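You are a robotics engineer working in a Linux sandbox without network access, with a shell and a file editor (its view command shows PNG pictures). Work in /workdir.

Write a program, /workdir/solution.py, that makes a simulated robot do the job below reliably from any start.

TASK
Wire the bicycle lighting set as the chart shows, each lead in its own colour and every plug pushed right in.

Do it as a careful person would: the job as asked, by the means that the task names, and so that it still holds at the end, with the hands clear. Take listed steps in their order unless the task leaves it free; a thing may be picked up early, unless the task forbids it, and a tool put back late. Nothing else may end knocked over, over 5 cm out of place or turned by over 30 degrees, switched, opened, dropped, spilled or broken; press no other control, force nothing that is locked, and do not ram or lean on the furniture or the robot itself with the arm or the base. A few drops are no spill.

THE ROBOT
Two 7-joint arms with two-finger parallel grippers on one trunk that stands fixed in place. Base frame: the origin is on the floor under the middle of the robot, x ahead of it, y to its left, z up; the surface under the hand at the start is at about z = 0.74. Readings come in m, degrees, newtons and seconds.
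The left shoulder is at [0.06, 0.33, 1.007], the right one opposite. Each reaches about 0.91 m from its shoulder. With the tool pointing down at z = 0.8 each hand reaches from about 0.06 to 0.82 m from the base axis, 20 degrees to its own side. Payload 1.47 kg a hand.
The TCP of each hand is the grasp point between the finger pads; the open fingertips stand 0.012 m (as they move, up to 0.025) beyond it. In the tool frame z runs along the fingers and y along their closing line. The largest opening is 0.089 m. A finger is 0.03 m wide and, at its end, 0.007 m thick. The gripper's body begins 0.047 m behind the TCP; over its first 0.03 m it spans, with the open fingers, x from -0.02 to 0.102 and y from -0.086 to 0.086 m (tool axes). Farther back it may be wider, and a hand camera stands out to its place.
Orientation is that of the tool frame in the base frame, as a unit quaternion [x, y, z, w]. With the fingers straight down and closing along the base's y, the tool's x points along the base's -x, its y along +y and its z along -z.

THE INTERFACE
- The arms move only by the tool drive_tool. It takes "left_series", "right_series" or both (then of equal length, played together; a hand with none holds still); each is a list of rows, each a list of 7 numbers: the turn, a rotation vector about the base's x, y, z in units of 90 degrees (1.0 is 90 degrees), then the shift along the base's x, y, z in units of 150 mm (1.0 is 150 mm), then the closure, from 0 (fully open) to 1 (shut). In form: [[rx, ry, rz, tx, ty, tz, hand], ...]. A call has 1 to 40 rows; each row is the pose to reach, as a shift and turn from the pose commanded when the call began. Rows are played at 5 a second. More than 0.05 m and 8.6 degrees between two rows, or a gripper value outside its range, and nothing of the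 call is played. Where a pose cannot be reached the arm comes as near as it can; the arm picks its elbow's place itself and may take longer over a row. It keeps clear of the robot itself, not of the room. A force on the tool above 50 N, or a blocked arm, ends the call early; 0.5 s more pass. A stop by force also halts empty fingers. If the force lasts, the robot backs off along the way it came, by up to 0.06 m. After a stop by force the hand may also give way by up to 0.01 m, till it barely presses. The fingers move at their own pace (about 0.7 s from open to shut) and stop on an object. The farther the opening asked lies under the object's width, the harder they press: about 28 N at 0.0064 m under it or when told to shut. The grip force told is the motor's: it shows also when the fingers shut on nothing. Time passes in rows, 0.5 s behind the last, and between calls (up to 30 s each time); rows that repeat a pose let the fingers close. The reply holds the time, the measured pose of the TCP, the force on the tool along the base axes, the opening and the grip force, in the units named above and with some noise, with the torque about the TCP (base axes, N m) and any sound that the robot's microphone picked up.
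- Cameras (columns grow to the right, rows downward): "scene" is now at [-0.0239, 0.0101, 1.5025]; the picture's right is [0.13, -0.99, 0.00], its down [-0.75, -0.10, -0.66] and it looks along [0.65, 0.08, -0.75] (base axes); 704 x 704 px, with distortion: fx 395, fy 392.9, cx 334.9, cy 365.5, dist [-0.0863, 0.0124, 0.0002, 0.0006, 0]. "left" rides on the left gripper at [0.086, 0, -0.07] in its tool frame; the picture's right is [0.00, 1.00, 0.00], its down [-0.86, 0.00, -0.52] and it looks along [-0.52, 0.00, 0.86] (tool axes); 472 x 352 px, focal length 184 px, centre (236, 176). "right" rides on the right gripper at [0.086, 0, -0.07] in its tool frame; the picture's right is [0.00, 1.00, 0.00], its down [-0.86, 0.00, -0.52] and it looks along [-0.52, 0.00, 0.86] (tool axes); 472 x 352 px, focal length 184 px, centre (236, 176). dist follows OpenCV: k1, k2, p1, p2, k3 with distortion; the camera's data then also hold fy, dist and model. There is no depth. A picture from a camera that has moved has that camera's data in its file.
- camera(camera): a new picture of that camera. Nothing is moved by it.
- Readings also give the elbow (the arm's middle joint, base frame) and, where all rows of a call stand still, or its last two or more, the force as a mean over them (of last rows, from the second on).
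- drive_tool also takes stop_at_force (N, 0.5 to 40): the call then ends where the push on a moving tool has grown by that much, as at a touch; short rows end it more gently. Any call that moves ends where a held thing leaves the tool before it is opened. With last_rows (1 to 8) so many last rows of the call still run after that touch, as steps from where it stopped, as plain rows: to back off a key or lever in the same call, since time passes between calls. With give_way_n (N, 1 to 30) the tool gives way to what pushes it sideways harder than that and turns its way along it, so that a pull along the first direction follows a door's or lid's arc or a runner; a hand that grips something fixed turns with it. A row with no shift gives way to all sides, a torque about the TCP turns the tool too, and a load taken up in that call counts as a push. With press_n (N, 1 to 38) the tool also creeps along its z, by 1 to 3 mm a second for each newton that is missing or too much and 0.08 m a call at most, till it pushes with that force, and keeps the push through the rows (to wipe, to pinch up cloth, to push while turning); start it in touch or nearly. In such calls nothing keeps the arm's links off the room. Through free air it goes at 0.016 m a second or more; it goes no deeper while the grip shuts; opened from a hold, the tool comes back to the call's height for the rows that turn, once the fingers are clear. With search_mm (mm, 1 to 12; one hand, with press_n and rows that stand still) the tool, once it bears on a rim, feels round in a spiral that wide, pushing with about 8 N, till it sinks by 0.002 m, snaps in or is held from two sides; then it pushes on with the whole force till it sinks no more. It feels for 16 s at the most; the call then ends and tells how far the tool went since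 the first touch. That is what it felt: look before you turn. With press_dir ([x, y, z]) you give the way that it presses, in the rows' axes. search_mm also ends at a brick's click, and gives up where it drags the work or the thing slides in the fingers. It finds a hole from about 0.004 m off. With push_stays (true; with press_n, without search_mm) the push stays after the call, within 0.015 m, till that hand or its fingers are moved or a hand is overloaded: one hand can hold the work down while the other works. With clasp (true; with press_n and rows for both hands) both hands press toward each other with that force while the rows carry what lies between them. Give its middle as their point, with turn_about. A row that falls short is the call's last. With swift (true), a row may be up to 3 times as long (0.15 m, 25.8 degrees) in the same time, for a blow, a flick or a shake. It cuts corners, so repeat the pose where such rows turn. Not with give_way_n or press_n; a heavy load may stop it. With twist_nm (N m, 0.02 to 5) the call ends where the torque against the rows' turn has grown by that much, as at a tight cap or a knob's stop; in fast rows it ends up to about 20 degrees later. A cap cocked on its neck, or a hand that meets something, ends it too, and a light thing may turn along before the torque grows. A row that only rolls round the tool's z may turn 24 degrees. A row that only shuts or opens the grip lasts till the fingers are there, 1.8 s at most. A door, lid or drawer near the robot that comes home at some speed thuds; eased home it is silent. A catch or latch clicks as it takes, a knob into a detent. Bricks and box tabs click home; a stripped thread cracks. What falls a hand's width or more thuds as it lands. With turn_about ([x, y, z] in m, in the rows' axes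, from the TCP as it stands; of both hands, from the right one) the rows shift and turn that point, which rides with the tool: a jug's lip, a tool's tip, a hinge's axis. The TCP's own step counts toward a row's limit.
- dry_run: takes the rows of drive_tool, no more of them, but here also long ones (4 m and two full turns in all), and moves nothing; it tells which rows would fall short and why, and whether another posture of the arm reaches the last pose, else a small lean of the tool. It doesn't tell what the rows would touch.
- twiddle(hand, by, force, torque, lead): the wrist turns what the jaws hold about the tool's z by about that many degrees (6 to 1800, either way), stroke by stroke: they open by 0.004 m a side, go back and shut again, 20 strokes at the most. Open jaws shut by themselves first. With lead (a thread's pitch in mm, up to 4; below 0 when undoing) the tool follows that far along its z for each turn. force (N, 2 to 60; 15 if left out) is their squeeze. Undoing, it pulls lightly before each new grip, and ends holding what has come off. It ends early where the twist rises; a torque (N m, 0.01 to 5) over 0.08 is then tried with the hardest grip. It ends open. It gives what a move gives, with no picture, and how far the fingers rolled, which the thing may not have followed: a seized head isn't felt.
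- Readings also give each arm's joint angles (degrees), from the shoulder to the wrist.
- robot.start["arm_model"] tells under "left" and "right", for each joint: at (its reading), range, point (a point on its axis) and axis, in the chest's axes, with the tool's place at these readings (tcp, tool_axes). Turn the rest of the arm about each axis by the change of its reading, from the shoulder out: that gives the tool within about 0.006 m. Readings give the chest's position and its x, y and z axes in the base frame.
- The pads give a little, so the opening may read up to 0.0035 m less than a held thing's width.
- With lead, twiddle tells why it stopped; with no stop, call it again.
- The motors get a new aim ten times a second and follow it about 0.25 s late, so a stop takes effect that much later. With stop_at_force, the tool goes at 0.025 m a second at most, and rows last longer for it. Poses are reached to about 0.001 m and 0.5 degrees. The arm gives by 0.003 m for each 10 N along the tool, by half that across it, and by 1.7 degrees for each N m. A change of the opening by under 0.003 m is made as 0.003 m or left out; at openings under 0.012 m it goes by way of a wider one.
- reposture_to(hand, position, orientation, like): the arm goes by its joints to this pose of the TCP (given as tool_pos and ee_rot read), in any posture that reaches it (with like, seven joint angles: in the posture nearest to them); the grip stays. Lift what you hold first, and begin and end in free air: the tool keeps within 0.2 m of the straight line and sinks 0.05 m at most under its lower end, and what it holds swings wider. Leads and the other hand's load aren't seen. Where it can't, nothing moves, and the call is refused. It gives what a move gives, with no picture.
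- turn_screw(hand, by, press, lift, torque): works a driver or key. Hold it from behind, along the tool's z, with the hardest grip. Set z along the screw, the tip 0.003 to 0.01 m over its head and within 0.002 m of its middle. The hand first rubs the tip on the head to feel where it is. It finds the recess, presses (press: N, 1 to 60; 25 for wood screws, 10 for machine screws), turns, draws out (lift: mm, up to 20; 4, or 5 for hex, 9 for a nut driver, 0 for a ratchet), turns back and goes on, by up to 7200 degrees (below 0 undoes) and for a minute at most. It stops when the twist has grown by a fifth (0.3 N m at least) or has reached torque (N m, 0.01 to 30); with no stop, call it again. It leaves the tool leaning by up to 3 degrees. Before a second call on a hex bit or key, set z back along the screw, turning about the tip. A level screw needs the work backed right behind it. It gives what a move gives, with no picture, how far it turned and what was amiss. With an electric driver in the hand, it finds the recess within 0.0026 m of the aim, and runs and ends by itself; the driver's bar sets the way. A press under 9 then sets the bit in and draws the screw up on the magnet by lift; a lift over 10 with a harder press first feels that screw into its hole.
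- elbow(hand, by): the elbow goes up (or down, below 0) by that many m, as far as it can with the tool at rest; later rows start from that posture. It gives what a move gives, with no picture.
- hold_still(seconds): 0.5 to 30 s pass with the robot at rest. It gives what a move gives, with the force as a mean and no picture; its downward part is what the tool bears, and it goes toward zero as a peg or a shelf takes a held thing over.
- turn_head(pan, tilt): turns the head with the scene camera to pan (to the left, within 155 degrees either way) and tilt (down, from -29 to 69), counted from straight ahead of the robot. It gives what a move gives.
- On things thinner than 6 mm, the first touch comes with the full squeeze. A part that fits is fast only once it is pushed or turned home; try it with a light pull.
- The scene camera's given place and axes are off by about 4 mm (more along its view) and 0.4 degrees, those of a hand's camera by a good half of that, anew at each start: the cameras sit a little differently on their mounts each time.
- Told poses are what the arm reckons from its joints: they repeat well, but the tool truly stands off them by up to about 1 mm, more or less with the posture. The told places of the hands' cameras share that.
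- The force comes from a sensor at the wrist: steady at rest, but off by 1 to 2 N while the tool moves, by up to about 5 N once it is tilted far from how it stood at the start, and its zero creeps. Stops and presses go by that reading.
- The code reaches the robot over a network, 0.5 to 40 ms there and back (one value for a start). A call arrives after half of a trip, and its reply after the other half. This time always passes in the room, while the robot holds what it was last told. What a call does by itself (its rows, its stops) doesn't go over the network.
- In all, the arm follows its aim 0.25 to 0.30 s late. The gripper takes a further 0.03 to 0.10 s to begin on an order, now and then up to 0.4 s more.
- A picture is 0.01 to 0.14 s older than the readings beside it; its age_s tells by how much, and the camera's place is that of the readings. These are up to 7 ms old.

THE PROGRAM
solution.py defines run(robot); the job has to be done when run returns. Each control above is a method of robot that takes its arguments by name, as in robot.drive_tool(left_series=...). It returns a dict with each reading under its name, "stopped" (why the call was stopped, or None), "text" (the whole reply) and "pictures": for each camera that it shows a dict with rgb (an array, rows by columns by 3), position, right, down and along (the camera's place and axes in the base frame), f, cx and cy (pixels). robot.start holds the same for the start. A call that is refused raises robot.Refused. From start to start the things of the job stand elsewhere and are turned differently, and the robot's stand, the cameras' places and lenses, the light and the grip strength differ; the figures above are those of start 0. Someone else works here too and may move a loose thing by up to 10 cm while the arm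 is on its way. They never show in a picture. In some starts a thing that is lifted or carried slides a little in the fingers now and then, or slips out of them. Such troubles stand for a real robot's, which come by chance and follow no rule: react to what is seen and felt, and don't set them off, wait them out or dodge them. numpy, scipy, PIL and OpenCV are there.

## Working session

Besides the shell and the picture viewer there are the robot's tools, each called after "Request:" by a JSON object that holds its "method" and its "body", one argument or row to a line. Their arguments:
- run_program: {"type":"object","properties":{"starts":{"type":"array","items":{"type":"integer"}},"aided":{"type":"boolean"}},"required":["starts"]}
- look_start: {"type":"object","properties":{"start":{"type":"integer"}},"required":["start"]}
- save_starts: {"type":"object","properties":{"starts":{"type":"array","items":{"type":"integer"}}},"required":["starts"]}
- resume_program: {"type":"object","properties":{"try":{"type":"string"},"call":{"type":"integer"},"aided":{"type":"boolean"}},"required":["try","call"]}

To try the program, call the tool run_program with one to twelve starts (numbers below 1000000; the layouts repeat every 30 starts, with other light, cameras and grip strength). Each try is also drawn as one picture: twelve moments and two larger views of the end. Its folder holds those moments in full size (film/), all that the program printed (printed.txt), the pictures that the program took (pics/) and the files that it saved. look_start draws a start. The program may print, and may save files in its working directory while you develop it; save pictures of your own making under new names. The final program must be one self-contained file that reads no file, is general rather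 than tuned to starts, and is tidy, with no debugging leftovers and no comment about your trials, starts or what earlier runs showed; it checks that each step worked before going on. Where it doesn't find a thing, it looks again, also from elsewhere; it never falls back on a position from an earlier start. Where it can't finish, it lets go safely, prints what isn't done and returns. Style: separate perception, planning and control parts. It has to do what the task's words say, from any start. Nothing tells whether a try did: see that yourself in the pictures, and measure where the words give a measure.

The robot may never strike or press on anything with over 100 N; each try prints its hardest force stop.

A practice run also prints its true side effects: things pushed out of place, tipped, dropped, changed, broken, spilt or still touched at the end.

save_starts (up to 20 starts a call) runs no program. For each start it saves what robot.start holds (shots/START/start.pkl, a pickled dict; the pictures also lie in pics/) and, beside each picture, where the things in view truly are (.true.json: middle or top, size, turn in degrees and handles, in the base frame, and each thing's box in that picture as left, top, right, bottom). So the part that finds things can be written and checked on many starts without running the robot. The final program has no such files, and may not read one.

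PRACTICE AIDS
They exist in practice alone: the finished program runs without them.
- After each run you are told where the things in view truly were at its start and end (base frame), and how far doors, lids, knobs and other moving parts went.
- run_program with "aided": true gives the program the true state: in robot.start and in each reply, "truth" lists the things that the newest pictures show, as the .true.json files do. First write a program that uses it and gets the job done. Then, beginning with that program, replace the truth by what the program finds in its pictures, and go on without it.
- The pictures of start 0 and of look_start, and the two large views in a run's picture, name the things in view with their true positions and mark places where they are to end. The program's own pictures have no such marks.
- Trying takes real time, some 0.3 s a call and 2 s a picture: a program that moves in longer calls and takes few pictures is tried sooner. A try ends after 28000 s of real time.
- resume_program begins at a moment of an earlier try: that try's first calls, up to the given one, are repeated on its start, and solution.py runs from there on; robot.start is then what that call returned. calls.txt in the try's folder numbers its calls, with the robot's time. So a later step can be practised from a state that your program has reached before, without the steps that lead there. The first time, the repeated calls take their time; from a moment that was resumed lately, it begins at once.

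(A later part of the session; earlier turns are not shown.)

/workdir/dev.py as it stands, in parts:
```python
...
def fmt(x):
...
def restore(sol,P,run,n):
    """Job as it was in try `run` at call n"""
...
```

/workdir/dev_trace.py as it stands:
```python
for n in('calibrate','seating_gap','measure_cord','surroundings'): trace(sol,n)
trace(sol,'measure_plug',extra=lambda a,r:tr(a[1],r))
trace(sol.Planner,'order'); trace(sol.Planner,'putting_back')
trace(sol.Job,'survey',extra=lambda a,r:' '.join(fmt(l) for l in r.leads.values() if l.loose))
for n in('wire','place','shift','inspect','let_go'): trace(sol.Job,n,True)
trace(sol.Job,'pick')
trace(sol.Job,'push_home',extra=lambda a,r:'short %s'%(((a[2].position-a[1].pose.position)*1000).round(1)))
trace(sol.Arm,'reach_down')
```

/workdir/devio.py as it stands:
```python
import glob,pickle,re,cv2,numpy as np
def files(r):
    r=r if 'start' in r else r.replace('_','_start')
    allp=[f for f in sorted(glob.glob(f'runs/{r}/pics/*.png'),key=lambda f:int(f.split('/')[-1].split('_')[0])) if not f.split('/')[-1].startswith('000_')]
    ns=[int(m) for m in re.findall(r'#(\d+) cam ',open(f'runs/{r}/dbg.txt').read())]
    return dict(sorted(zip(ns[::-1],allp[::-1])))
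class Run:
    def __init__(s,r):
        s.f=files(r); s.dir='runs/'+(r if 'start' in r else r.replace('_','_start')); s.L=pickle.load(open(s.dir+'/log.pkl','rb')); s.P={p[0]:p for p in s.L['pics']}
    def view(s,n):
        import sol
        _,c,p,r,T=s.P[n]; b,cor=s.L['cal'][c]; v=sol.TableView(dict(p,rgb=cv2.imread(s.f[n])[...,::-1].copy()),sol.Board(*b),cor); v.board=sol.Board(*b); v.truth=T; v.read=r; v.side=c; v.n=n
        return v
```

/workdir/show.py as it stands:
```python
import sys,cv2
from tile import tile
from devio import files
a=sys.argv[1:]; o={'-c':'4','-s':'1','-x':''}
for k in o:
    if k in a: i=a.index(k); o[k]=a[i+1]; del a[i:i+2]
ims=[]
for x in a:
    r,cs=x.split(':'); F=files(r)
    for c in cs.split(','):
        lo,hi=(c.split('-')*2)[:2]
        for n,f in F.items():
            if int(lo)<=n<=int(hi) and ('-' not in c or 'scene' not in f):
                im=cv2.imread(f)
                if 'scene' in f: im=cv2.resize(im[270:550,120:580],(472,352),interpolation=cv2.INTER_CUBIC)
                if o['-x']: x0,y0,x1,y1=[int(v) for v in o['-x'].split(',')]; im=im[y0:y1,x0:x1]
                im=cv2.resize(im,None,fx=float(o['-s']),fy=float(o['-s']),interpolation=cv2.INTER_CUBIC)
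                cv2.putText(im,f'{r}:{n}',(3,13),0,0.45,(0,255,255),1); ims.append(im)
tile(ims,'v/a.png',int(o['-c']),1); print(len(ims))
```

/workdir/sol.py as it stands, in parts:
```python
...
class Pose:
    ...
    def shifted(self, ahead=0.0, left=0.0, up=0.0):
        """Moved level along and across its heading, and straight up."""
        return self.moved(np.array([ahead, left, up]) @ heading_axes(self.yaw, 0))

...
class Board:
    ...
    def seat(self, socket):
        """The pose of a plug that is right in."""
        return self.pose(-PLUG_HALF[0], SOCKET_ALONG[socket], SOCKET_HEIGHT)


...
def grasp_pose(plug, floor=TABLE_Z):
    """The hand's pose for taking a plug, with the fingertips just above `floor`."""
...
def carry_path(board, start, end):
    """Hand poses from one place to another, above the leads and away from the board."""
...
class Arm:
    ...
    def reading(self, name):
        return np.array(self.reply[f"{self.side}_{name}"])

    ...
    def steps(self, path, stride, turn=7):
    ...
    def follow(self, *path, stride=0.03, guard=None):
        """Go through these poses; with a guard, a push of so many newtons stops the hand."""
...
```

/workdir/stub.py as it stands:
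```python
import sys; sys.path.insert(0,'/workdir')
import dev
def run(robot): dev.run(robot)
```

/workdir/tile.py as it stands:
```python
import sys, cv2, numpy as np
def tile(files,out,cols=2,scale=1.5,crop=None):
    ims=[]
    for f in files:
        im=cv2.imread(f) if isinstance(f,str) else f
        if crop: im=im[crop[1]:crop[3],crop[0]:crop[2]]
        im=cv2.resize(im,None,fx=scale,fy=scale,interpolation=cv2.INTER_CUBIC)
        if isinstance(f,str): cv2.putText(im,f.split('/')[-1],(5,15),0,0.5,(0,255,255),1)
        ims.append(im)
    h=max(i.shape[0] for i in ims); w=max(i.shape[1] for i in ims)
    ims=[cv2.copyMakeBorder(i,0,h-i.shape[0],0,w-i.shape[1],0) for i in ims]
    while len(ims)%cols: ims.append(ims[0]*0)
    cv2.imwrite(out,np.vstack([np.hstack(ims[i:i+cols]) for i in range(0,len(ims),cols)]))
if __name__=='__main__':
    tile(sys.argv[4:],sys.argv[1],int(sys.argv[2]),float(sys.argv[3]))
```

```bash
cd /workdir; python lg.py 014_3090; sed -n 600,645p runs/014_start3090/dbg.txt | cut -c1-230; grep -n calibrate runs/014_start3307/dbg.txt | cut -c1-250; python lg.py 014_3307 0 9999 g
```

```text
 => chart: 1 - red - DYNAMO => chart: 2 - white - SPEEDOMETER => chart: 3 - green - BATTERY => chart: 4 - blue - HORN => chart: 5 - yellow - FRONT LAMP => chart: 6 - orange - REAR LAMP
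S41 W(orange, right0/72, (531,-130,746 y-24), 11  True short [-0.3  0.7 -0.2] => orange plug is in
S73 W(orange, right0/20, (557,-75,746 y-3), 8  True short [-1.8  0.6  0. ] => orange plug is in
S105 S(yellow right0/20 (310,76,742 y-105) end (329,-155,773 y-92)  short1.9
S129 W(yellow, right0/20, (524,-116,746 y-4), 7  True short [-1.3  0.4 -0.2] => yellow plug is in
S161 W(yellow, right0/20, (523,-184,746 y-24), 9  True short [-0.8  0.6  0.3] => yellow plug is in
S193 S(blue right0/20 (292,261,742 y-26) end (266,-49,773 y-64)  short2.1
S217 W(blue, left0/20, (413,33,746 y32), 6 L [F#240 -12.5, 3.6, 3.9] True short [-0.8 -1.   0.8] => blue plug is in
S250 W(blue, right0/20, (343,-156,746 y-87), 10  True short [ 0.6  0.6 -0.2] => blue plug is in
S282 W(red, left0/72, (533,154,746 y24), 0  True short [-0.2 -0.6 -0.1] => red plug is in
S314 W(red, right0/20, (546,112,746 y-54), 3  True short [-0.9  0.6  0. ] => red plug is in
S346 S(white left0/20 (355,487,742 y174) end (333,3,773 y184) 
S370 W(white, left0/20, (476,60,746 y12), 4  True short [-0.6 -0.5  0.4] => white plug is in
S402 W(white, left0/40, (412,190,746 y66), 2  [F#426 -12.1, 2.2, 3.3] True short [ 0.  -0.8  0.7] => white plug is in
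S435 S(green right1/20 (342,-330,742 y114) end (319,-148,773 y175) 
S459 W(green, left0/72, (321,48,746 y75), 1  False short [15.1  2.1 -0.7] => the green plug didn't stay in
S498 W(green, left0/72, (577,297,746 y15), 1  True short [-0.5 -0.5 -0.1] => green plug is in
S529 W(green, right0/20, (449,55,746 y-51), 5 HL True short [-1.   0.4 -0.2] => green plug is in
S529 inspect [] => all leads are in
  #465 dry []
  #466 t939 drive l  p [278.5, 69.7, 828.0] F [-0.6, 0.0, 0.5] w 21.8 J [-31, -60, 82, 146, -97]  
  #467 t940 hold_ r  p [439.9, -600.2, 960.0] F [-0.4, -0.2, -0.4] w 21.5 J [-65, -4, 30, 124, -149]  
  #468 cam left
  #469 t942 drive l  p [365.1, 46.6, 827.2] F [-0.6, -0.2, 0.6] w 21.8 J [-53, -58, 90, 131, -101]  
  #470 t943 hold_ r  p [439.9, -600.2, 960.0] F [-0.5, -0.3, -0.4] w 21.5 J [-65, -4, 30, 124, -149]  
  #471 cam left
measure_plug [[V464, V468, V471], green, (319.4,49.4,746.5 y75.8 p0.0)] -> (319.2,49.6,746.5 y76.1 p0.0) 
surroundings [[V464, V468, V471], green, (318.4,46.2,746.5 y76.1 p0.0), 0.0065] -> Surroundings(False, False, False) 
  #472 t944 drive l  p [317.8, 43.2, 820.1] F [-0.6, -0.3, 0.8] w 21.8 J [-43, -59, 88, 137, -97]  
  #473 t946 drive l  p [317.9, 43.7, 789.4] F [-0.4, -0.2, 0.5] w 21.8 J [-45, -59, 94, 138, -98]  
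  #474 t947 drive l  p [317.9, 43.7, 789.4] F [-0.6, -0.2, 0.6] w 21.8 J [-45, -59, 94, 138, -98]  
  #475 t949 drive l {'stop_': 3.5} p [317.7, 43.5, 768.0] F [-0.5, -0.1, 0.7] w 21.8 J [-47, -60, 98, 138, -100]  
reach_down [left, (317.8,43.7,767.7 y76.1 p6.0), 0.022, None] -> 0.000337 
  #476 t950 drive l  p [317.7, 43.5, 768.0] F [-1.0, 0.0, 0.9] w 13.3 J [-47, -60, 98, 138, -100]  
pick [, Wiring(green, left0/72, (321.1,48.9,746.5 y75.2 p0.0), 1), (599.0,304.1,780.0 y-0.1 p0.0)] -> [left, Grip(4.1,-22.0,p-5.8)] 
  #477 t970 drive l {'stop_': 5} p [566.9, 302.7, 802.0] F [-0.8, -0.1, 0.6] w 13.3 J [-171, -18, 174, 126, -176]  
  #478 t970 drive l  p [566.9, 302.7, 802.0] F [-0.5, -0.1, 0.5] w 13.3 J [-171, -18, 174, 126, -176]  
  #479 t972 drive l  p [573.6, 301.9, 802.1] F [-0.6, -0.2, 0.6] w 13.3 J [-170, -19, 174, 124, -176]  
  #480 t972 drive l {'press': 10} p [573.6, 302.0, 802.2] F [-0.7, -0.2, 0.6] w 12.9 J [-170, -19, 174, 124, -176]  
push_home [, left, (588.7,304.1,801.5 y-0.1 p5.8)] -> False short [15.1  2.1 -0.7]
  #481 t973 drive l {'stop_': 8} p [573.6, 302.0, 802.2] F [-0.6, -0.3, 0.6] w 12.9 J [-170, -19, 174, 124, -176]  
  #482 t974 drive l  p [573.6, 302.0, 802.2] F [-0.6, -0.3, 0.7] w 21.8 J [-170, -19, 174, 124, -176]  
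  #483 t978 drive l {'stop_': 4} p [573.5, 300.9, 862.3] F [-0.4, -0.3, 0.7] w 21.8 J [-172, -12, 176, 122, -175]  
  #484 t979 hold_ r  p [439.9, -600.2, 960.0] F [-0.7, -0.3, -0.4] w 21.5 J [-65, -4, 30, 124, -149]  
  #485 cam left
seating_gap [V485, green, (595.0,304.1,780.0 y-0.1 p0.0)] -> None 
  #486 dry [('left hand would fall short', 'row 1 (row 1: joint 3, 7 at its end (1 is at the shoulder); short by 0.041 m and 2.0 degrees; another posture of the arm reaches the last pose)')]
  #487 t981 drive l  p [533.2, 301.0, 915.1] F [-0.5, -0.3, 0.8] w 21.8 J [-170, 0, 173, 127, -175]  
  #488 t986 repos l {'like': [41, -3, -40, 128, -3, 55, -178]} p [524.0, 329.2, 929.9] F [-0.6, -0.2, 0.5] w 21.8 J [59, -5, -58, 128, -175]  
  #489 t988 drive l  p [588.9, 329.2, 886.4] F [-0.8, 0.0, 0.6] w 21.8 J [122, -25, -117, 116, -160]  
  #490 t989 hold_ r  p [439.9, -600.2, 960.0] F [-0.6, -0.5, -0.3] w 21.5 J [-65, -4, 30, 124, -149]  
  #491 cam left
seating_gap [V491, green, (595.0,304.1,780.0 y-0.1 p0.0)] -> None 
  #492 dry []
  #493 t990 drive l  p [588.5, 279.4, 885.7] F [-0.4, -0.2, 0.7] w 21.8 J [129, -25, -118, 115, -154]  
  #494 t992 hold_ r  p [439.9, -600.3, 960.0] F [-0.4, -0.3, -0.5] w 21.5 J [-65, -4, 30, 124, -149]  
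  #495 cam left
seating_gap [V495, green, (595.0,304.1,780.0 y-0.1 p0.0)] -> None 
>>> trying again: the green plug didn't stay in
let_go []
  #496 t993 drive l  p [523.4, 278.8, 930.6] F [-0.6, -0.5, 0.7] w 21.8 J [89, -15, -79, 127, -159]  
  #497 t997 repos l {'like': [-75, -7, 40, 123, 5, 63, -153]} p [440.1, 599.9, 959.8] F [-0.4, -0.1, 0.6] w 21.8 J [-65, -4, 30, 124, -149]  
  #498 cam scene
survey [] ->  green[[(577.1,297.6,746.5 y15.0 p0.0), (449.3,55.3,746.5 y-52.2 p0.0)] [None, None] -- n72]
order [, ] -> [green] 
23:calibrate [[pic, pic, pic, pic], Board(668.0,56.0,0.30)] -> [Board(659.6,49.0,0.10), [ 0.0026 -0.0017  0.0043  0.0035 -0.0041  0.0048]] 
42:calibrate [[pic, pic, pic, pic], Board(668.0,56.0,0.30)] -> [Board(659.9,51.2,0.03), [ 0.0008 -0.0001  0.0038 -0.0014  0.0007 -0.0001]] 
 => chart: 1 - red - DYNAMO => chart: 2 - white - SPEEDOMETER => chart: 3 - green - BATTERY => chart: 4 - blue - HORN => chart: 5 - yellow - FRONT LAMP => chart: 6 - orange - REAR LAMP
S41 W(yellow, left0/20, (550,-29,746 y2), 7  True short [ 0.3 -0.2 -0.2] gap-0.00025 => yellow plug is in
S73 W(yellow, right0/20, (553,-96,746 y-2), 9  True short [-0.2  0.1  0.2] gap-0.00025 => yellow plug is in
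S105 W(orange, right0/20, (620,-172,746 y-2), 8  True short [ 0.1  0.2 -0.2] gap-0.00025 => orange plug is in
S137 W(orange, right0/58, (618,-238,746 y-24), 11  True short [-0.5  0.1  0.2] gap-0.00075 => orange plug is in
S167 S(blue left0/20 (408,230,742 y95) end (306,-41,773 y105)  short2.2
S191 W(blue, right0/40, (505,-54,746 y13), 10  True short [-0.2  0.2  0. ] gap-0.00075 => blue plug is in
S222 W(blue, left0/20, (493,33,746 y47), 6  True short [ 1.2 -0.2 -0.4] gap2.602e-18 => blue plug is in
S254 W(red, left0/72, (588,117,746 y-7), 0  True short [-1.  -0.6  0.2] gap-0.00025 => red plug is in
S285 P(red, left1/-40, (568,82,746 y-66), (579,180,746 y-19) 
S309 W(red, left0/72, (581,179,746 y-24), 3  True short [-0.2 -0.3 -0.1] gap2.602e-18 => red plug is in
S340 W(white, left0/72, (505,378,746 y15), 4  True short [-1.2 -0.5  0.4] gap0.00025 => white plug is in
S373 W(white, left0/40, (493,418,746 y85), 2  True short [ 0.5 -0.7 -0.1] gap0.00025 => white plug is in
S403 S(green left0/20 (309,-220,742 y86) end (381,294,773 y69) 
S428 W(green, left0/20, (551,253,746 y13), 5  True short [ 1.7 -0.4 -0.7] gap0.00125 => green plug is in
S457 W(green, left0/58, (581,332,746 y48), 1  True short [ 1.1 -0.5  0. ] gap2.602e-18 => green plug is in
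S457 inspect [] gap-0.00025 gap0.00025 gap0.002 False short [-3.8  0.6  2.8] gap0.00175 gap0.0015 False short [-3.3  0.3  2.1] gap0.00175 gap0.0015 False short [-3.1  0.4  1.3] gap0.0025 gap0.0025 False short [-3.   0.2  2. ] gap0.001 gap0.0015 False short [-2.9  0.2  1.9] gap0.0015 gap0.00025 gap2.602e-18 gap2.602e-18 gap-0.0005 gap-0.0005 => all leads are in
```

```bash
cd /workdir; python show.py 014_3076:301,305,308,329,333,340 -c 3 -s 1.3; sed -n 1,12p runs/014_start3090/calls.txt | cut -c1-200; sed -n 590,600p runs/014_start3090/dbg.txt | cut -c1-220
```

```text
6
1 3.5 s turn_head
2 7.2 s reposture_to
3 10.2 s reposture_to
4 10.2 s camera
5 21.2 s reposture_to
6 22.9 s drive_tool
7 24.2 s hold_still
8 24.2 s camera
9 24.3 s dry_run
10 26.1 s drive_tool
11 27.4 s hold_still
12 27.4 s camera
  #458 t929 repos r {'like': [-75, -7, 40, 123, 5, 63, -153]} p [439.9, -600.2, 960.0] F [-0.5, -0.2, -0.3] w 21.5 J [-65, -4, 30, 124, -149]  
  #459 cam scene
survey [] ->  green[[(321.1,48.9,746.5 y75.2 p0.0), (397.2,32.0,746.5 y82.0 p0.0)] [None, None] -- n72]
order [, ] -> [green] 
wire [, Wiring(green, left0/72, (321.1,48.9,746.5 y75.2 p0.0), 1)]
  #460 t932 drive l  p [440.0, 600.0, 960.2] F [-0.7, -0.3, 0.3] w 21.8 J [-70, -5, 35, 124, -150]  
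  #461 t934 repos l {'like': [-47, -67, 72, 137, 62, 85, -114]} p [333.3, 96.0, 929.4] F [-0.8, -0.2, 0.6] w 21.8 J [-43, -63, 66, 137, -109]  
  #462 t935 drive l  p [333.7, 96.6, 853.2] F [-0.5, -0.2, 0.6] w 21.8 J [-44, -63, 77, 143, -112]  
  #463 t937 hold_ r  p [439.9, -600.2, 960.0] F [-0.4, -0.4, -0.5] w 21.5 J [-65, -4, 30, 124, -149]  
  #464 cam left
  #465 dry []
```

View /workdir/v/a.png

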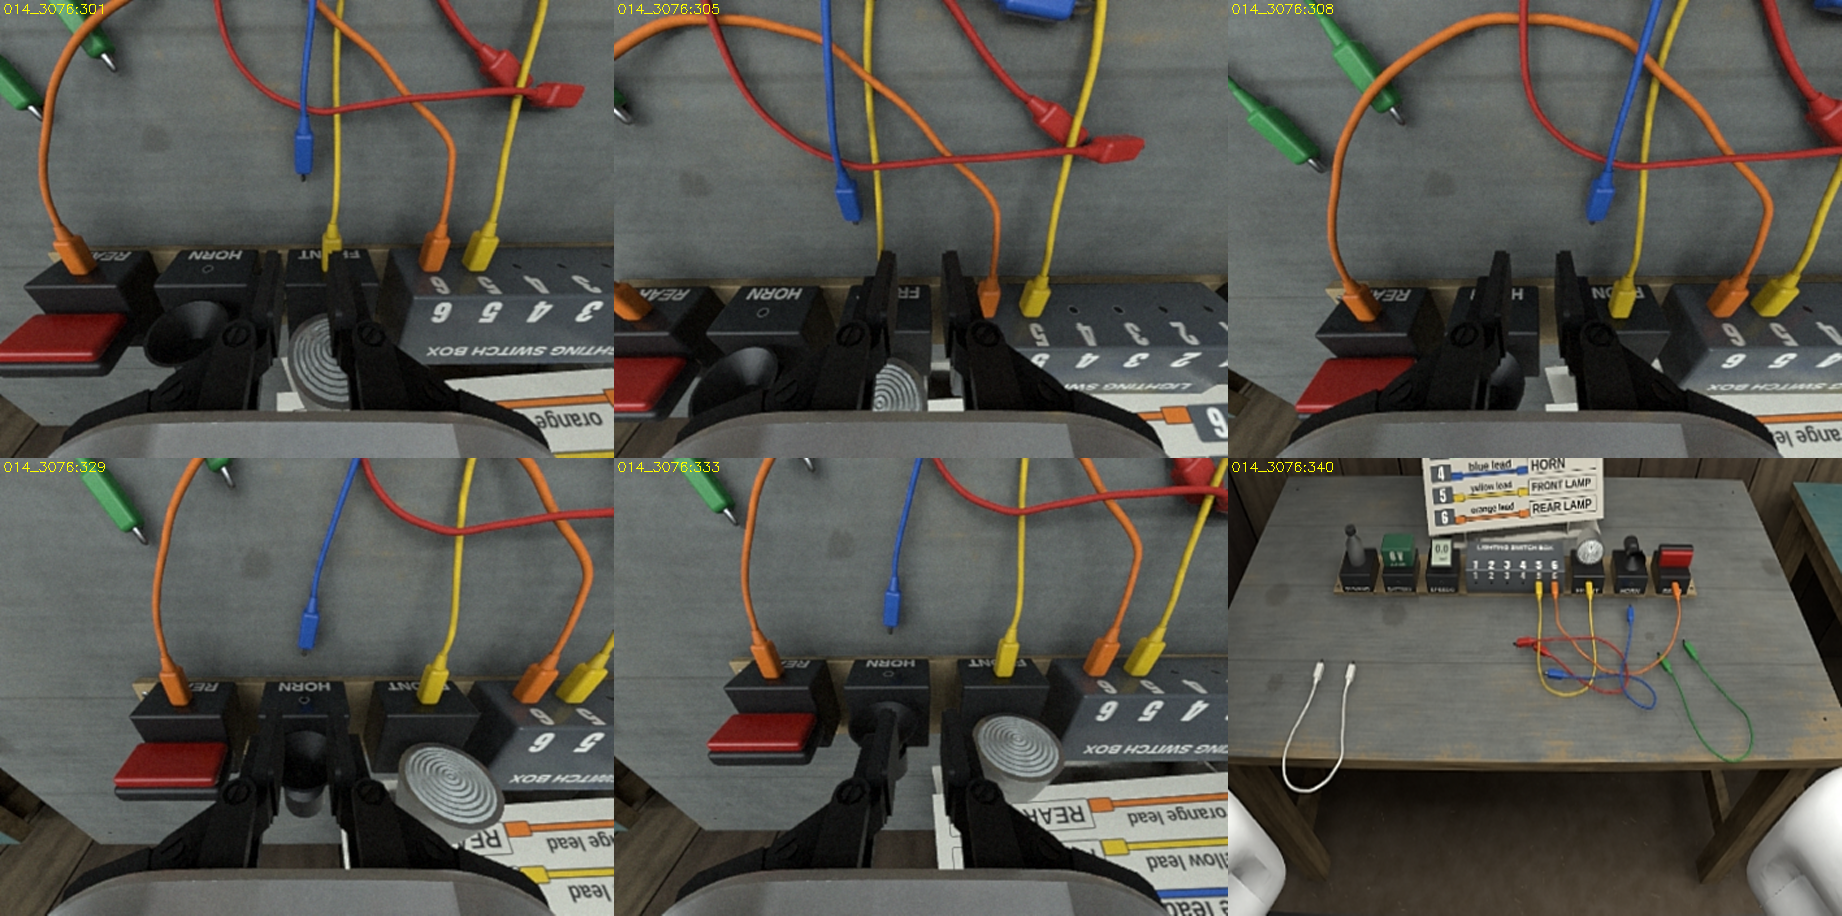

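```bash
cd /workdir; cat > solution.py <<'EOF'
import sys; sys.path.insert(0,'/workdir')
import dev, numpy as np
def main(sol,P,out):
    J=dev.restore(sol,P,'014_3090',476); arm=J.arms['left']; arm.heading=76.; arm.closure=1
    goal=sol.grasp_pose(arm.board.seat(1).shifted(ahead=.004))
    path=sol.carry_path(arm.board,arm.pose,goal)
    for stride,turn in((.09,25),(.03,7),(.02,5)):
        st=arm.steps(path,stride,turn)
        rows=[[*map(float,r),1] for r in arm.rows(st[:40])]
        r=P.r.dry_run(left_series=rows); print(stride,len(st),r['text'][:600])
    for p in path:
        arm.follow(p); print(dev.fmt(arm.pose),arm.reading('joint angles'),arm.reading('elbow'))
    for by in(-.05,-.05,-.05):
        try:
            r=P.r.elbow(hand='left',by=by); print(r['left_joint angles'],r['left_elbow'],r['left_tool_pos'],r['stopped'])
        except Exception as e: print(e)
def run(robot): dev.run(robot,main=main)
EOF
```

```text
(no output)
```

Request:
{"method": "resume_program", "body": {
  "try": "014_start3090",
  "call": 476
}}

```text
start 3090: the program ran to its end; ended at 967 s after 11 calls; force stops 0; side effects: blue lead b on the floor; green lead a is still touched; picture: runs/015_start3090/film.png
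truly, at the start (base frame, m): red lead middle [0.422, 0.095, 0.744]; red plug middle [0.532, 0.159, 0.746], turned -74.0 degrees; red plug middle [0.551, 0.096, 0.746], turned -77.0 degrees; green lead middle [0.417, -0.306, 0.743]; green plug middle [0.529, -0.244, 0.746], turned -76.0 degrees; green plug middle [0.545, -0.308, 0.746], turned -76.0 degrees; white lead middle [0.371, 0.432, 0.743]; white plug middle [0.499, 0.432, 0.746], turned -105.0 degrees; white plug middle [0.482, 0.368, 0.746], turned -105.0 degrees; yellow lead middle [0.373, 0.048, 0.743]; yellow plug middle [0.498, 0.021, 0.747], turned -114.0 degrees; yellow plug middle [0.469, -0.037, 0.746], turned -115.0 degrees; blue lead middle [0.325, 0.304, 0.743]; blue plug middle [0.447, 0.266, 0.746], turned -122.0 degrees; blue plug middle [0.412, 0.21, 0.746], turned -122.0 degrees; orange lead middle [0.431, -0.051, 0.744]
truly, at the end (base frame, m): red lead middle [0.487, 0.267, 0.758]; red plug middle [0.595, 0.4, 0.78], turned -90.0 degrees; red plug middle [0.595, 0.135, 0.78], turned -90.0 degrees; green lead middle [0.432, 0.235, 0.761]; green plug middle [0.597, 0.302, 0.813], turned -89.0 degrees; green plug middle [0.421, 0.048, 0.746], turned -167.0 degrees; white lead middle [0.475, 0.144, 0.761]; white plug middle [0.595, 0.101, 0.78], turned 90.0 degrees; white plug middle [0.595, 0.21, 0.779], turned 90.0 degrees; yellow lead middle [0.473, -0.052, 0.758]; yellow plug middle [0.594, -0.001, 0.78], turned -90.0 degrees; yellow plug middle [0.594, -0.11, 0.779], turned -90.0 degrees; blue lead middle [0.147, 0.29, 0.02]; blue plug middle [0.148, 0.112, 0.052], turned 8.0 degrees; blue plug middle [0.292, 0.301, 0.006], turned 66.0 degrees; orange lead middle [0.487, -0.167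, 0.758]
0.09 8 every row is in reach
0.03 21 every row is in reach
0.02 27 every row is in reach
(317.7,44.1,835.6 y76.2 p6.0) [-41.7 -58.8  85.5 136.6  58.3  70.  -96.8] [-0.0911  0.1251  1.162 ]
(386.4,108.9,834.7 y57.4 p5.5) [ -53.9  -51.9   87.   138.3   55.7   61.  -126.7] [-0.0328  0.1141  1.19  ]
(478.8,252.6,835.2 y15.0 p6.0) [ -81.8  -19.6   94.2  140.4   29.7   36.1 -175.2] [0.0971 0.222  1.2819]
(592.0,301.6,834.8 y0.9 p6.2) [-171.9  -18.1  175.3  118.9   -0.2   37.  -175.4] [0.2001 0.3151 1.269 ]
(591.9,301.5,834.6 y0.9 p6.2) [-171.9  -18.1  175.3  118.9   -0.2   37.  -175.4] [0.2001 0.3141 1.2691]
[-171.9, -18.1, 175.3, 118.9, -0.2, 37.0, -175.3] [0.2001, 0.3141, 1.2691] [0.5919, 0.3015, 0.8346] None
[-171.9, -18.1, 175.3, 118.9, -0.2, 37.0, -175.3] [0.2001, 0.3141, 1.2691] [0.5919, 0.3015, 0.8346] None
[-171.9, -18.1, 175.3, 118.9, -0.2, 37.0, -175.4] [0.2001, 0.3141, 1.2691] [0.5919, 0.3015, 0.8346] None
0 setbacks; [] [] calls 481 real 37 sim 964.3
```

```bash
cd /workdir; ls runs/015_start3090 runs/015_start3090/film runs/015_start3090/pics | head -60; python scenes.py 014_3090:190-290
```

```text
runs/015_start3090:
__pycache__
calls.txt
dbg.txt
film
film.png
log.pkl
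printed.txt
sol_used.py
solution.py

runs/015_start3090/film:
00_0s.png
01_34s.png
02_72s.png
03_108s.png
04_141s.png
05_223s.png
06_284s.png
07_407s.png
08_506s.png
09_628s.png
10_873s.png
11_967s.png
4ls: cannot access 'runs/015_start3090/pics': No such file or directory
```

View /workdir/v/a.png

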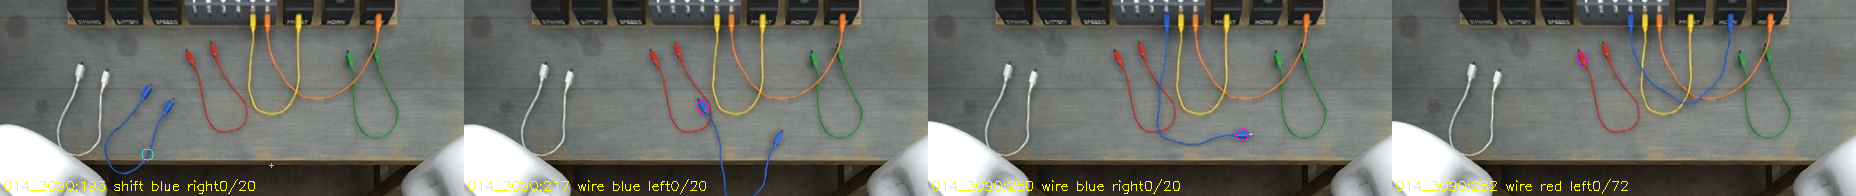

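```bash
cd /workdir; python - <<'EOF'
import cv2,glob
from tile import tile
from devio import files
ims=[]
for f in sorted(glob.glob('runs/015_start3090/film/*'))[5:9]:
    im=cv2.imread(f); print(f,im.shape); ims.append(cv2.resize(im,(704,704))[280:680,60:640])
F=files('014_3090')
for n in(193,217): ims.append(cv2.imread(F[n])[280:680,60:640])
tile(ims,'v/a.png',3,1)
EOF
sed -n '/#193 /,/#217 /p' runs/014_start3090/dbg.txt | cut -c1-200
```

```text
runs/015_start3090/film/05_223s.png (400, 640, 3)
runs/015_start3090/film/06_284s.png (400, 640, 3)
runs/015_start3090/film/07_407s.png (400, 640, 3)
runs/015_start3090/film/08_506s.png (400, 640, 3)
  #193 cam scene
survey [] ->  red[[(552.1,95.9,746.5 y18.8 p0.0), (533.3,154.2,746.5 y24.0 p0.0)] [None, None] -- n72] white[[(500.1,429.6,746.5 y-14.5 p0.0), (483.3,366.0,746.5 y-15.8 p0.0)] [None, None] -- n72] gre
order [, ] -> [blue, red, white, green] 
shift [, Shift(blue right0/20 (292.8,261.9,742.1 y-26.7 p0.0) end (266.2,-49.7,773.0 y-64.1 p0.0))]
  #194 t366 drive r  p [439.8, -600.0, 960.3] F [0.1, 0.0, 0.1] w 14.8 J [-67, -5, 33, 124, -149]  
  #195 t369 repos r {'like': [49, 35, 20, 77, -12, 69, -83]} p [341.6, 237.2, 929.1] F [-0.1, -0.2, -0.1] w 14.8 J [50, 36, 20, 75, -83]  
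  #196 t371 drive r  p [342.1, 236.5, 851.0] F [-0.1, 0.2, 0.2] w 14.8 J [49, 40, 19, 82, -82]  
  #197 t372 hold_ r  p [342.1, 236.6, 851.2] F [0.0, 0.1, 0.1] w 14.8 J [49, 40, 19, 82, -82]  
  #198 cam right
  #199 dry []
  #200 t373 drive r  p [325.9, 295.7, 824.5] F [-0.1, 0.1, 0.1] w 14.8 J [60, 53, 15, 63, -75]  
  #201 t375 hold_ r  p [326.0, 295.5, 824.4] F [0.1, -0.1, 0.0] w 14.8 J [60, 53, 15, 63, -75]  
  #202 cam right
  #203 t376 drive r  p [286.1, 215.2, 825.1] F [-0.1, 0.0, 0.1] w 14.8 J [54, 34, 18, 96, -72]  
  #204 t378 hold_ r  p [286.2, 215.2, 824.9] F [-0.1, 0.1, 0.0] w 14.8 J [54, 34, 18, 96, -72]  
  #205 cam right
measure_cord [[V198, V202, V205], blue, (292.8,261.9,742.1 y-26.7 p0.0)] -> (294.1,264.6,744.0 y-26.7 p0.0) 
surroundings [[V198, V202, V205], blue, (294.1,264.6,744.0 y-26.7 p0.0), 0.002] -> Surroundings(False, False, False) 
  #206 t379 drive r  p [294.4, 264.9, 816.0] F [-0.1, 0.2, -0.1] w 14.8 J [54, 44, 20, 82, -76]  
  #207 t381 drive r  p [294.1, 264.0, 786.6] F [-0.1, 0.0, 0.0] w 14.8 J [54, 46, 19, 82, -75]  
  #208 t382 drive r  p [294.1, 264.1, 786.7] F [-0.1, 0.0, 0.0] w 14.8 J [54, 46, 19, 82, -75]  
  #209 t384 drive r {'stop_': 3.5} p [294.1, 265.5, 766.1] F [-0.1, 0.4, 0.4] w 15.2 J [55, 49, 19, 82, -74]  stopped in row 7 (right hand): the force on the tool changed by as much as was asked; the 
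reach_down [right, (294.1,264.6,764.0 y-26.7 p0.0), 0.015, None] -> 0.0021 
  #210 t385 drive r  p [294.0, 265.0, 766.1] F [0.0, -0.1, -0.1] w 3.7 J [55, 48, 19, 82, -74]  
  #211 t407 drive r {'stop_': 3} p [369.6, -51.9, 973.4] F [-0.2, 0.2, -0.5] w 3.3 J [28, -10, 13, 127, -88]  
  #212 t426 drive r {'stop_': 3} p [265.3, -49.3, 772.6] F [-0.3, 0.1, 0.5] w 3.3 J [31, 1, 23, 154, -62]  
  #213 t427 drive r  p [265.3, -49.3, 772.6] F [0.1, -0.1, 0.1] w 21.8 J [31, 1, 23, 154, -62]  
  #214 t432 drive r {'stop_': 4} p [266.2, -49.4, 873.0] F [-0.4, 0.0, -0.1] w 21.8 J [33, -16, 21, 150, -69]  
  #215 t433 drive r  p [265.9, -49.4, 929.8] F [-0.2, 0.0, -0.1] w 21.8 J [33, -23, 20, 144, -69]  
  #216 t436 repos r {'like': [-75, -7, 40, 123, 5, 63, -153]} p [439.4, -600.6, 959.5] F [0.2, 0.2, -0.2] w 21.8 J [-69, -5, 34, 124, -150]  
  #217 cam scene
```

View /workdir/v/a.png

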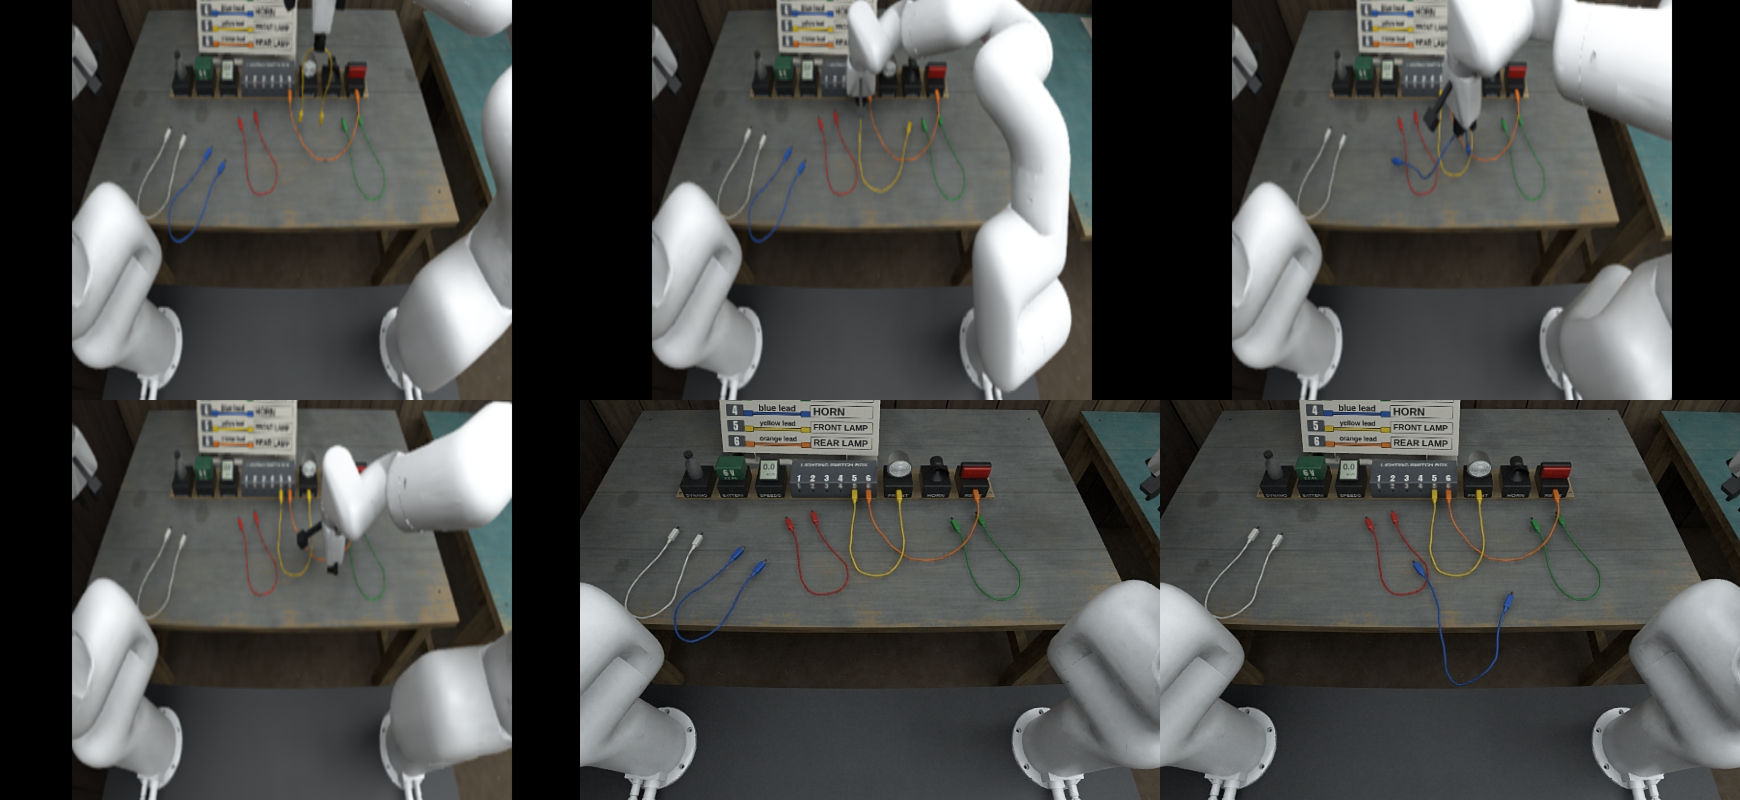

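```bash
cd /workdir; cp stub.py solution.py; cat devio.py t8.py; nproc
```

```text
import glob,pickle,re,cv2,numpy as np
def files(r):
    r=r if 'start' in r else r.replace('_','_start')
    allp=[f for f in sorted(glob.glob(f'runs/{r}/pics/*.png'),key=lambda f:int(f.split('/')[-1].split('_')[0])) if not f.split('/')[-1].startswith('000_')]
    ns=[int(m) for m in re.findall(r'#(\d+) cam ',open(f'runs/{r}/dbg.txt').read())]
    return dict(sorted(zip(ns[::-1],allp[::-1])))
class Run:
    def __init__(s,r):
        s.f=files(r); s.dir='runs/'+(r if 'start' in r else r.replace('_','_start')); s.L=pickle.load(open(s.dir+'/log.pkl','rb')); s.P={p[0]:p for p in s.L['pics']}
    def view(s,n):
        import sol
        _,c,p,r,T=s.P[n]; b,cor=s.L['cal'][c]; v=sol.TableView(dict(p,rgb=cv2.imread(s.f[n])[...,::-1].copy()),sol.Board(*b),cor); v.board=sol.Board(*b); v.truth=T; v.read=r; v.side=c; v.n=n
        return v
import sys,time,pickle
from t5 import *
import dev
def draw(v,leads,res=.0019):
    a,d=np.meshgrid(np.arange(.6,-.6,-res),np.arange(.04,-.44,-res)); im=cv2.convertScaleAbs(v.sample(v.rgb,v.board.point(d,a,0.002))[...,::-1].copy(),alpha=110/v.table_colour.mean())
    def px(p): l=v.board.local(p); return (int(round((.6-l[1])/res)),int(round((.04-l[0])/res)))
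    for L in leads.values():
        if L.loose:
            for p in L.cord[::3]: cv2.circle(im,px(v.on_level(p,CORD_Z)),1,(0,0,0),-1)
        for e in L.loose: cv2.circle(im,px(L.ends[e].position+.03*L.ends[e].axes[0]),2,(255,0,255) if L.hidden[e] else BGR[L.colour],-1)
    return im,px
def draw_move(im,px,m,lead,B):
    c=BGR[m.colour]; cv2.circle(im,px(m.place.position),8,c,1); cv2.putText(im,f'{m.posture.side[0]}{m.posture.wrist}',np.add(px(m.place.position),(8,4)),0,.4,(255,255,255),1)
    if hasattr(m,'socket'): cv2.line(im,px(m.place.position),px(B.seat(m.socket).position),c,1)
    elif hasattr(m,'goal'): cv2.arrowedLine(im,px(m.goal.shifted(ahead=-.02).position),px(m.goal.shifted(ahead=.025).position),c,2)
    elif len(lead.loose)==1: cv2.arrowedLine(im,px(m.place.position),px(m.path[-1].position),(255,255,0),1)
    else:
        step=np.linalg.norm(lead.cord-m.place.position,axis=1).argmin(); sh=resting_lead(step,lead.turning); t=bearing(lead.cord[step+2]-lead.cord[step-2]); e=m.path[-1]
        P=e.position+sh@heading_axes(t+e.yaw-m.place.yaw,0)
        if len(lead.loose)==1: P=P[step+1:]
        cv2.polylines(im,[np.int32([px(p) for p in P])],False,c,1); cv2.circle(im,px(e.position),3,c,1)
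        for p in ([P[0],P[-1]] if len(lead.loose)==2 else [P[-1]]): cv2.circle(im,px(p),4,c,-1)
def kin(R,r):
    st=R.L.get('start') or pickle.load(open(f'shots/{r.split("_")[1]}/start.pkl','rb')); return {s:Kinematics(st,s) for s in SIDES}
def seats(R,n): return set(max((k,v) for k,v in R.L['seated'] if k<=n)[1]) if 'seated' in R.L else seated_at(R,n)
if __name__=='__main__':
    ims=[]
    for x in sys.argv[1:]:
        r,ns=x.split(':'); R=Run(r); t=time.time(); K=kin(R,r); tk=time.time()-t
        for n in ns.split(','):
            blk=n[-1]=='b'; n=int(n.strip('b')); v=R.view(n); S=seats(R,n); B=v.board; P=Planner(K,B,WIR); t=time.time()
            leads={c:find_lead(v,B,c,[s for s in WIR[c] if s in S]) for c in COLOURS}; leads={c:l for c,l in leads.items() if l}
            if r[-1]=='!' or n<0: pass
            Ly=Layout(v,B,leads); t1=time.time(); order=P.order(Ly); t2=time.time(); im,px=draw(v,leads); ms=[]
            for c in order[:3]:
                m=P.move(Ly,c)
                if blk and m: P.note_failure(m,True); m=P.move(Ly,c)
                pass; ms.append(m and type(m).__name__[0])
                if m: draw_move(im,px,m,leads[c],B)
            cv2.putText(im,f'{r}:{n} '+' '.join(c[0] for c in order),(3,245),0,.5,(0,255,255),1)
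            print(r,n,order,ms,'t',round(tk,1),round(t1-t,1),round(t2-t1,1),round(time.time()-t2,1)); ims.append(im)
    tile(ims,'v/a.png',3,1)
2
```

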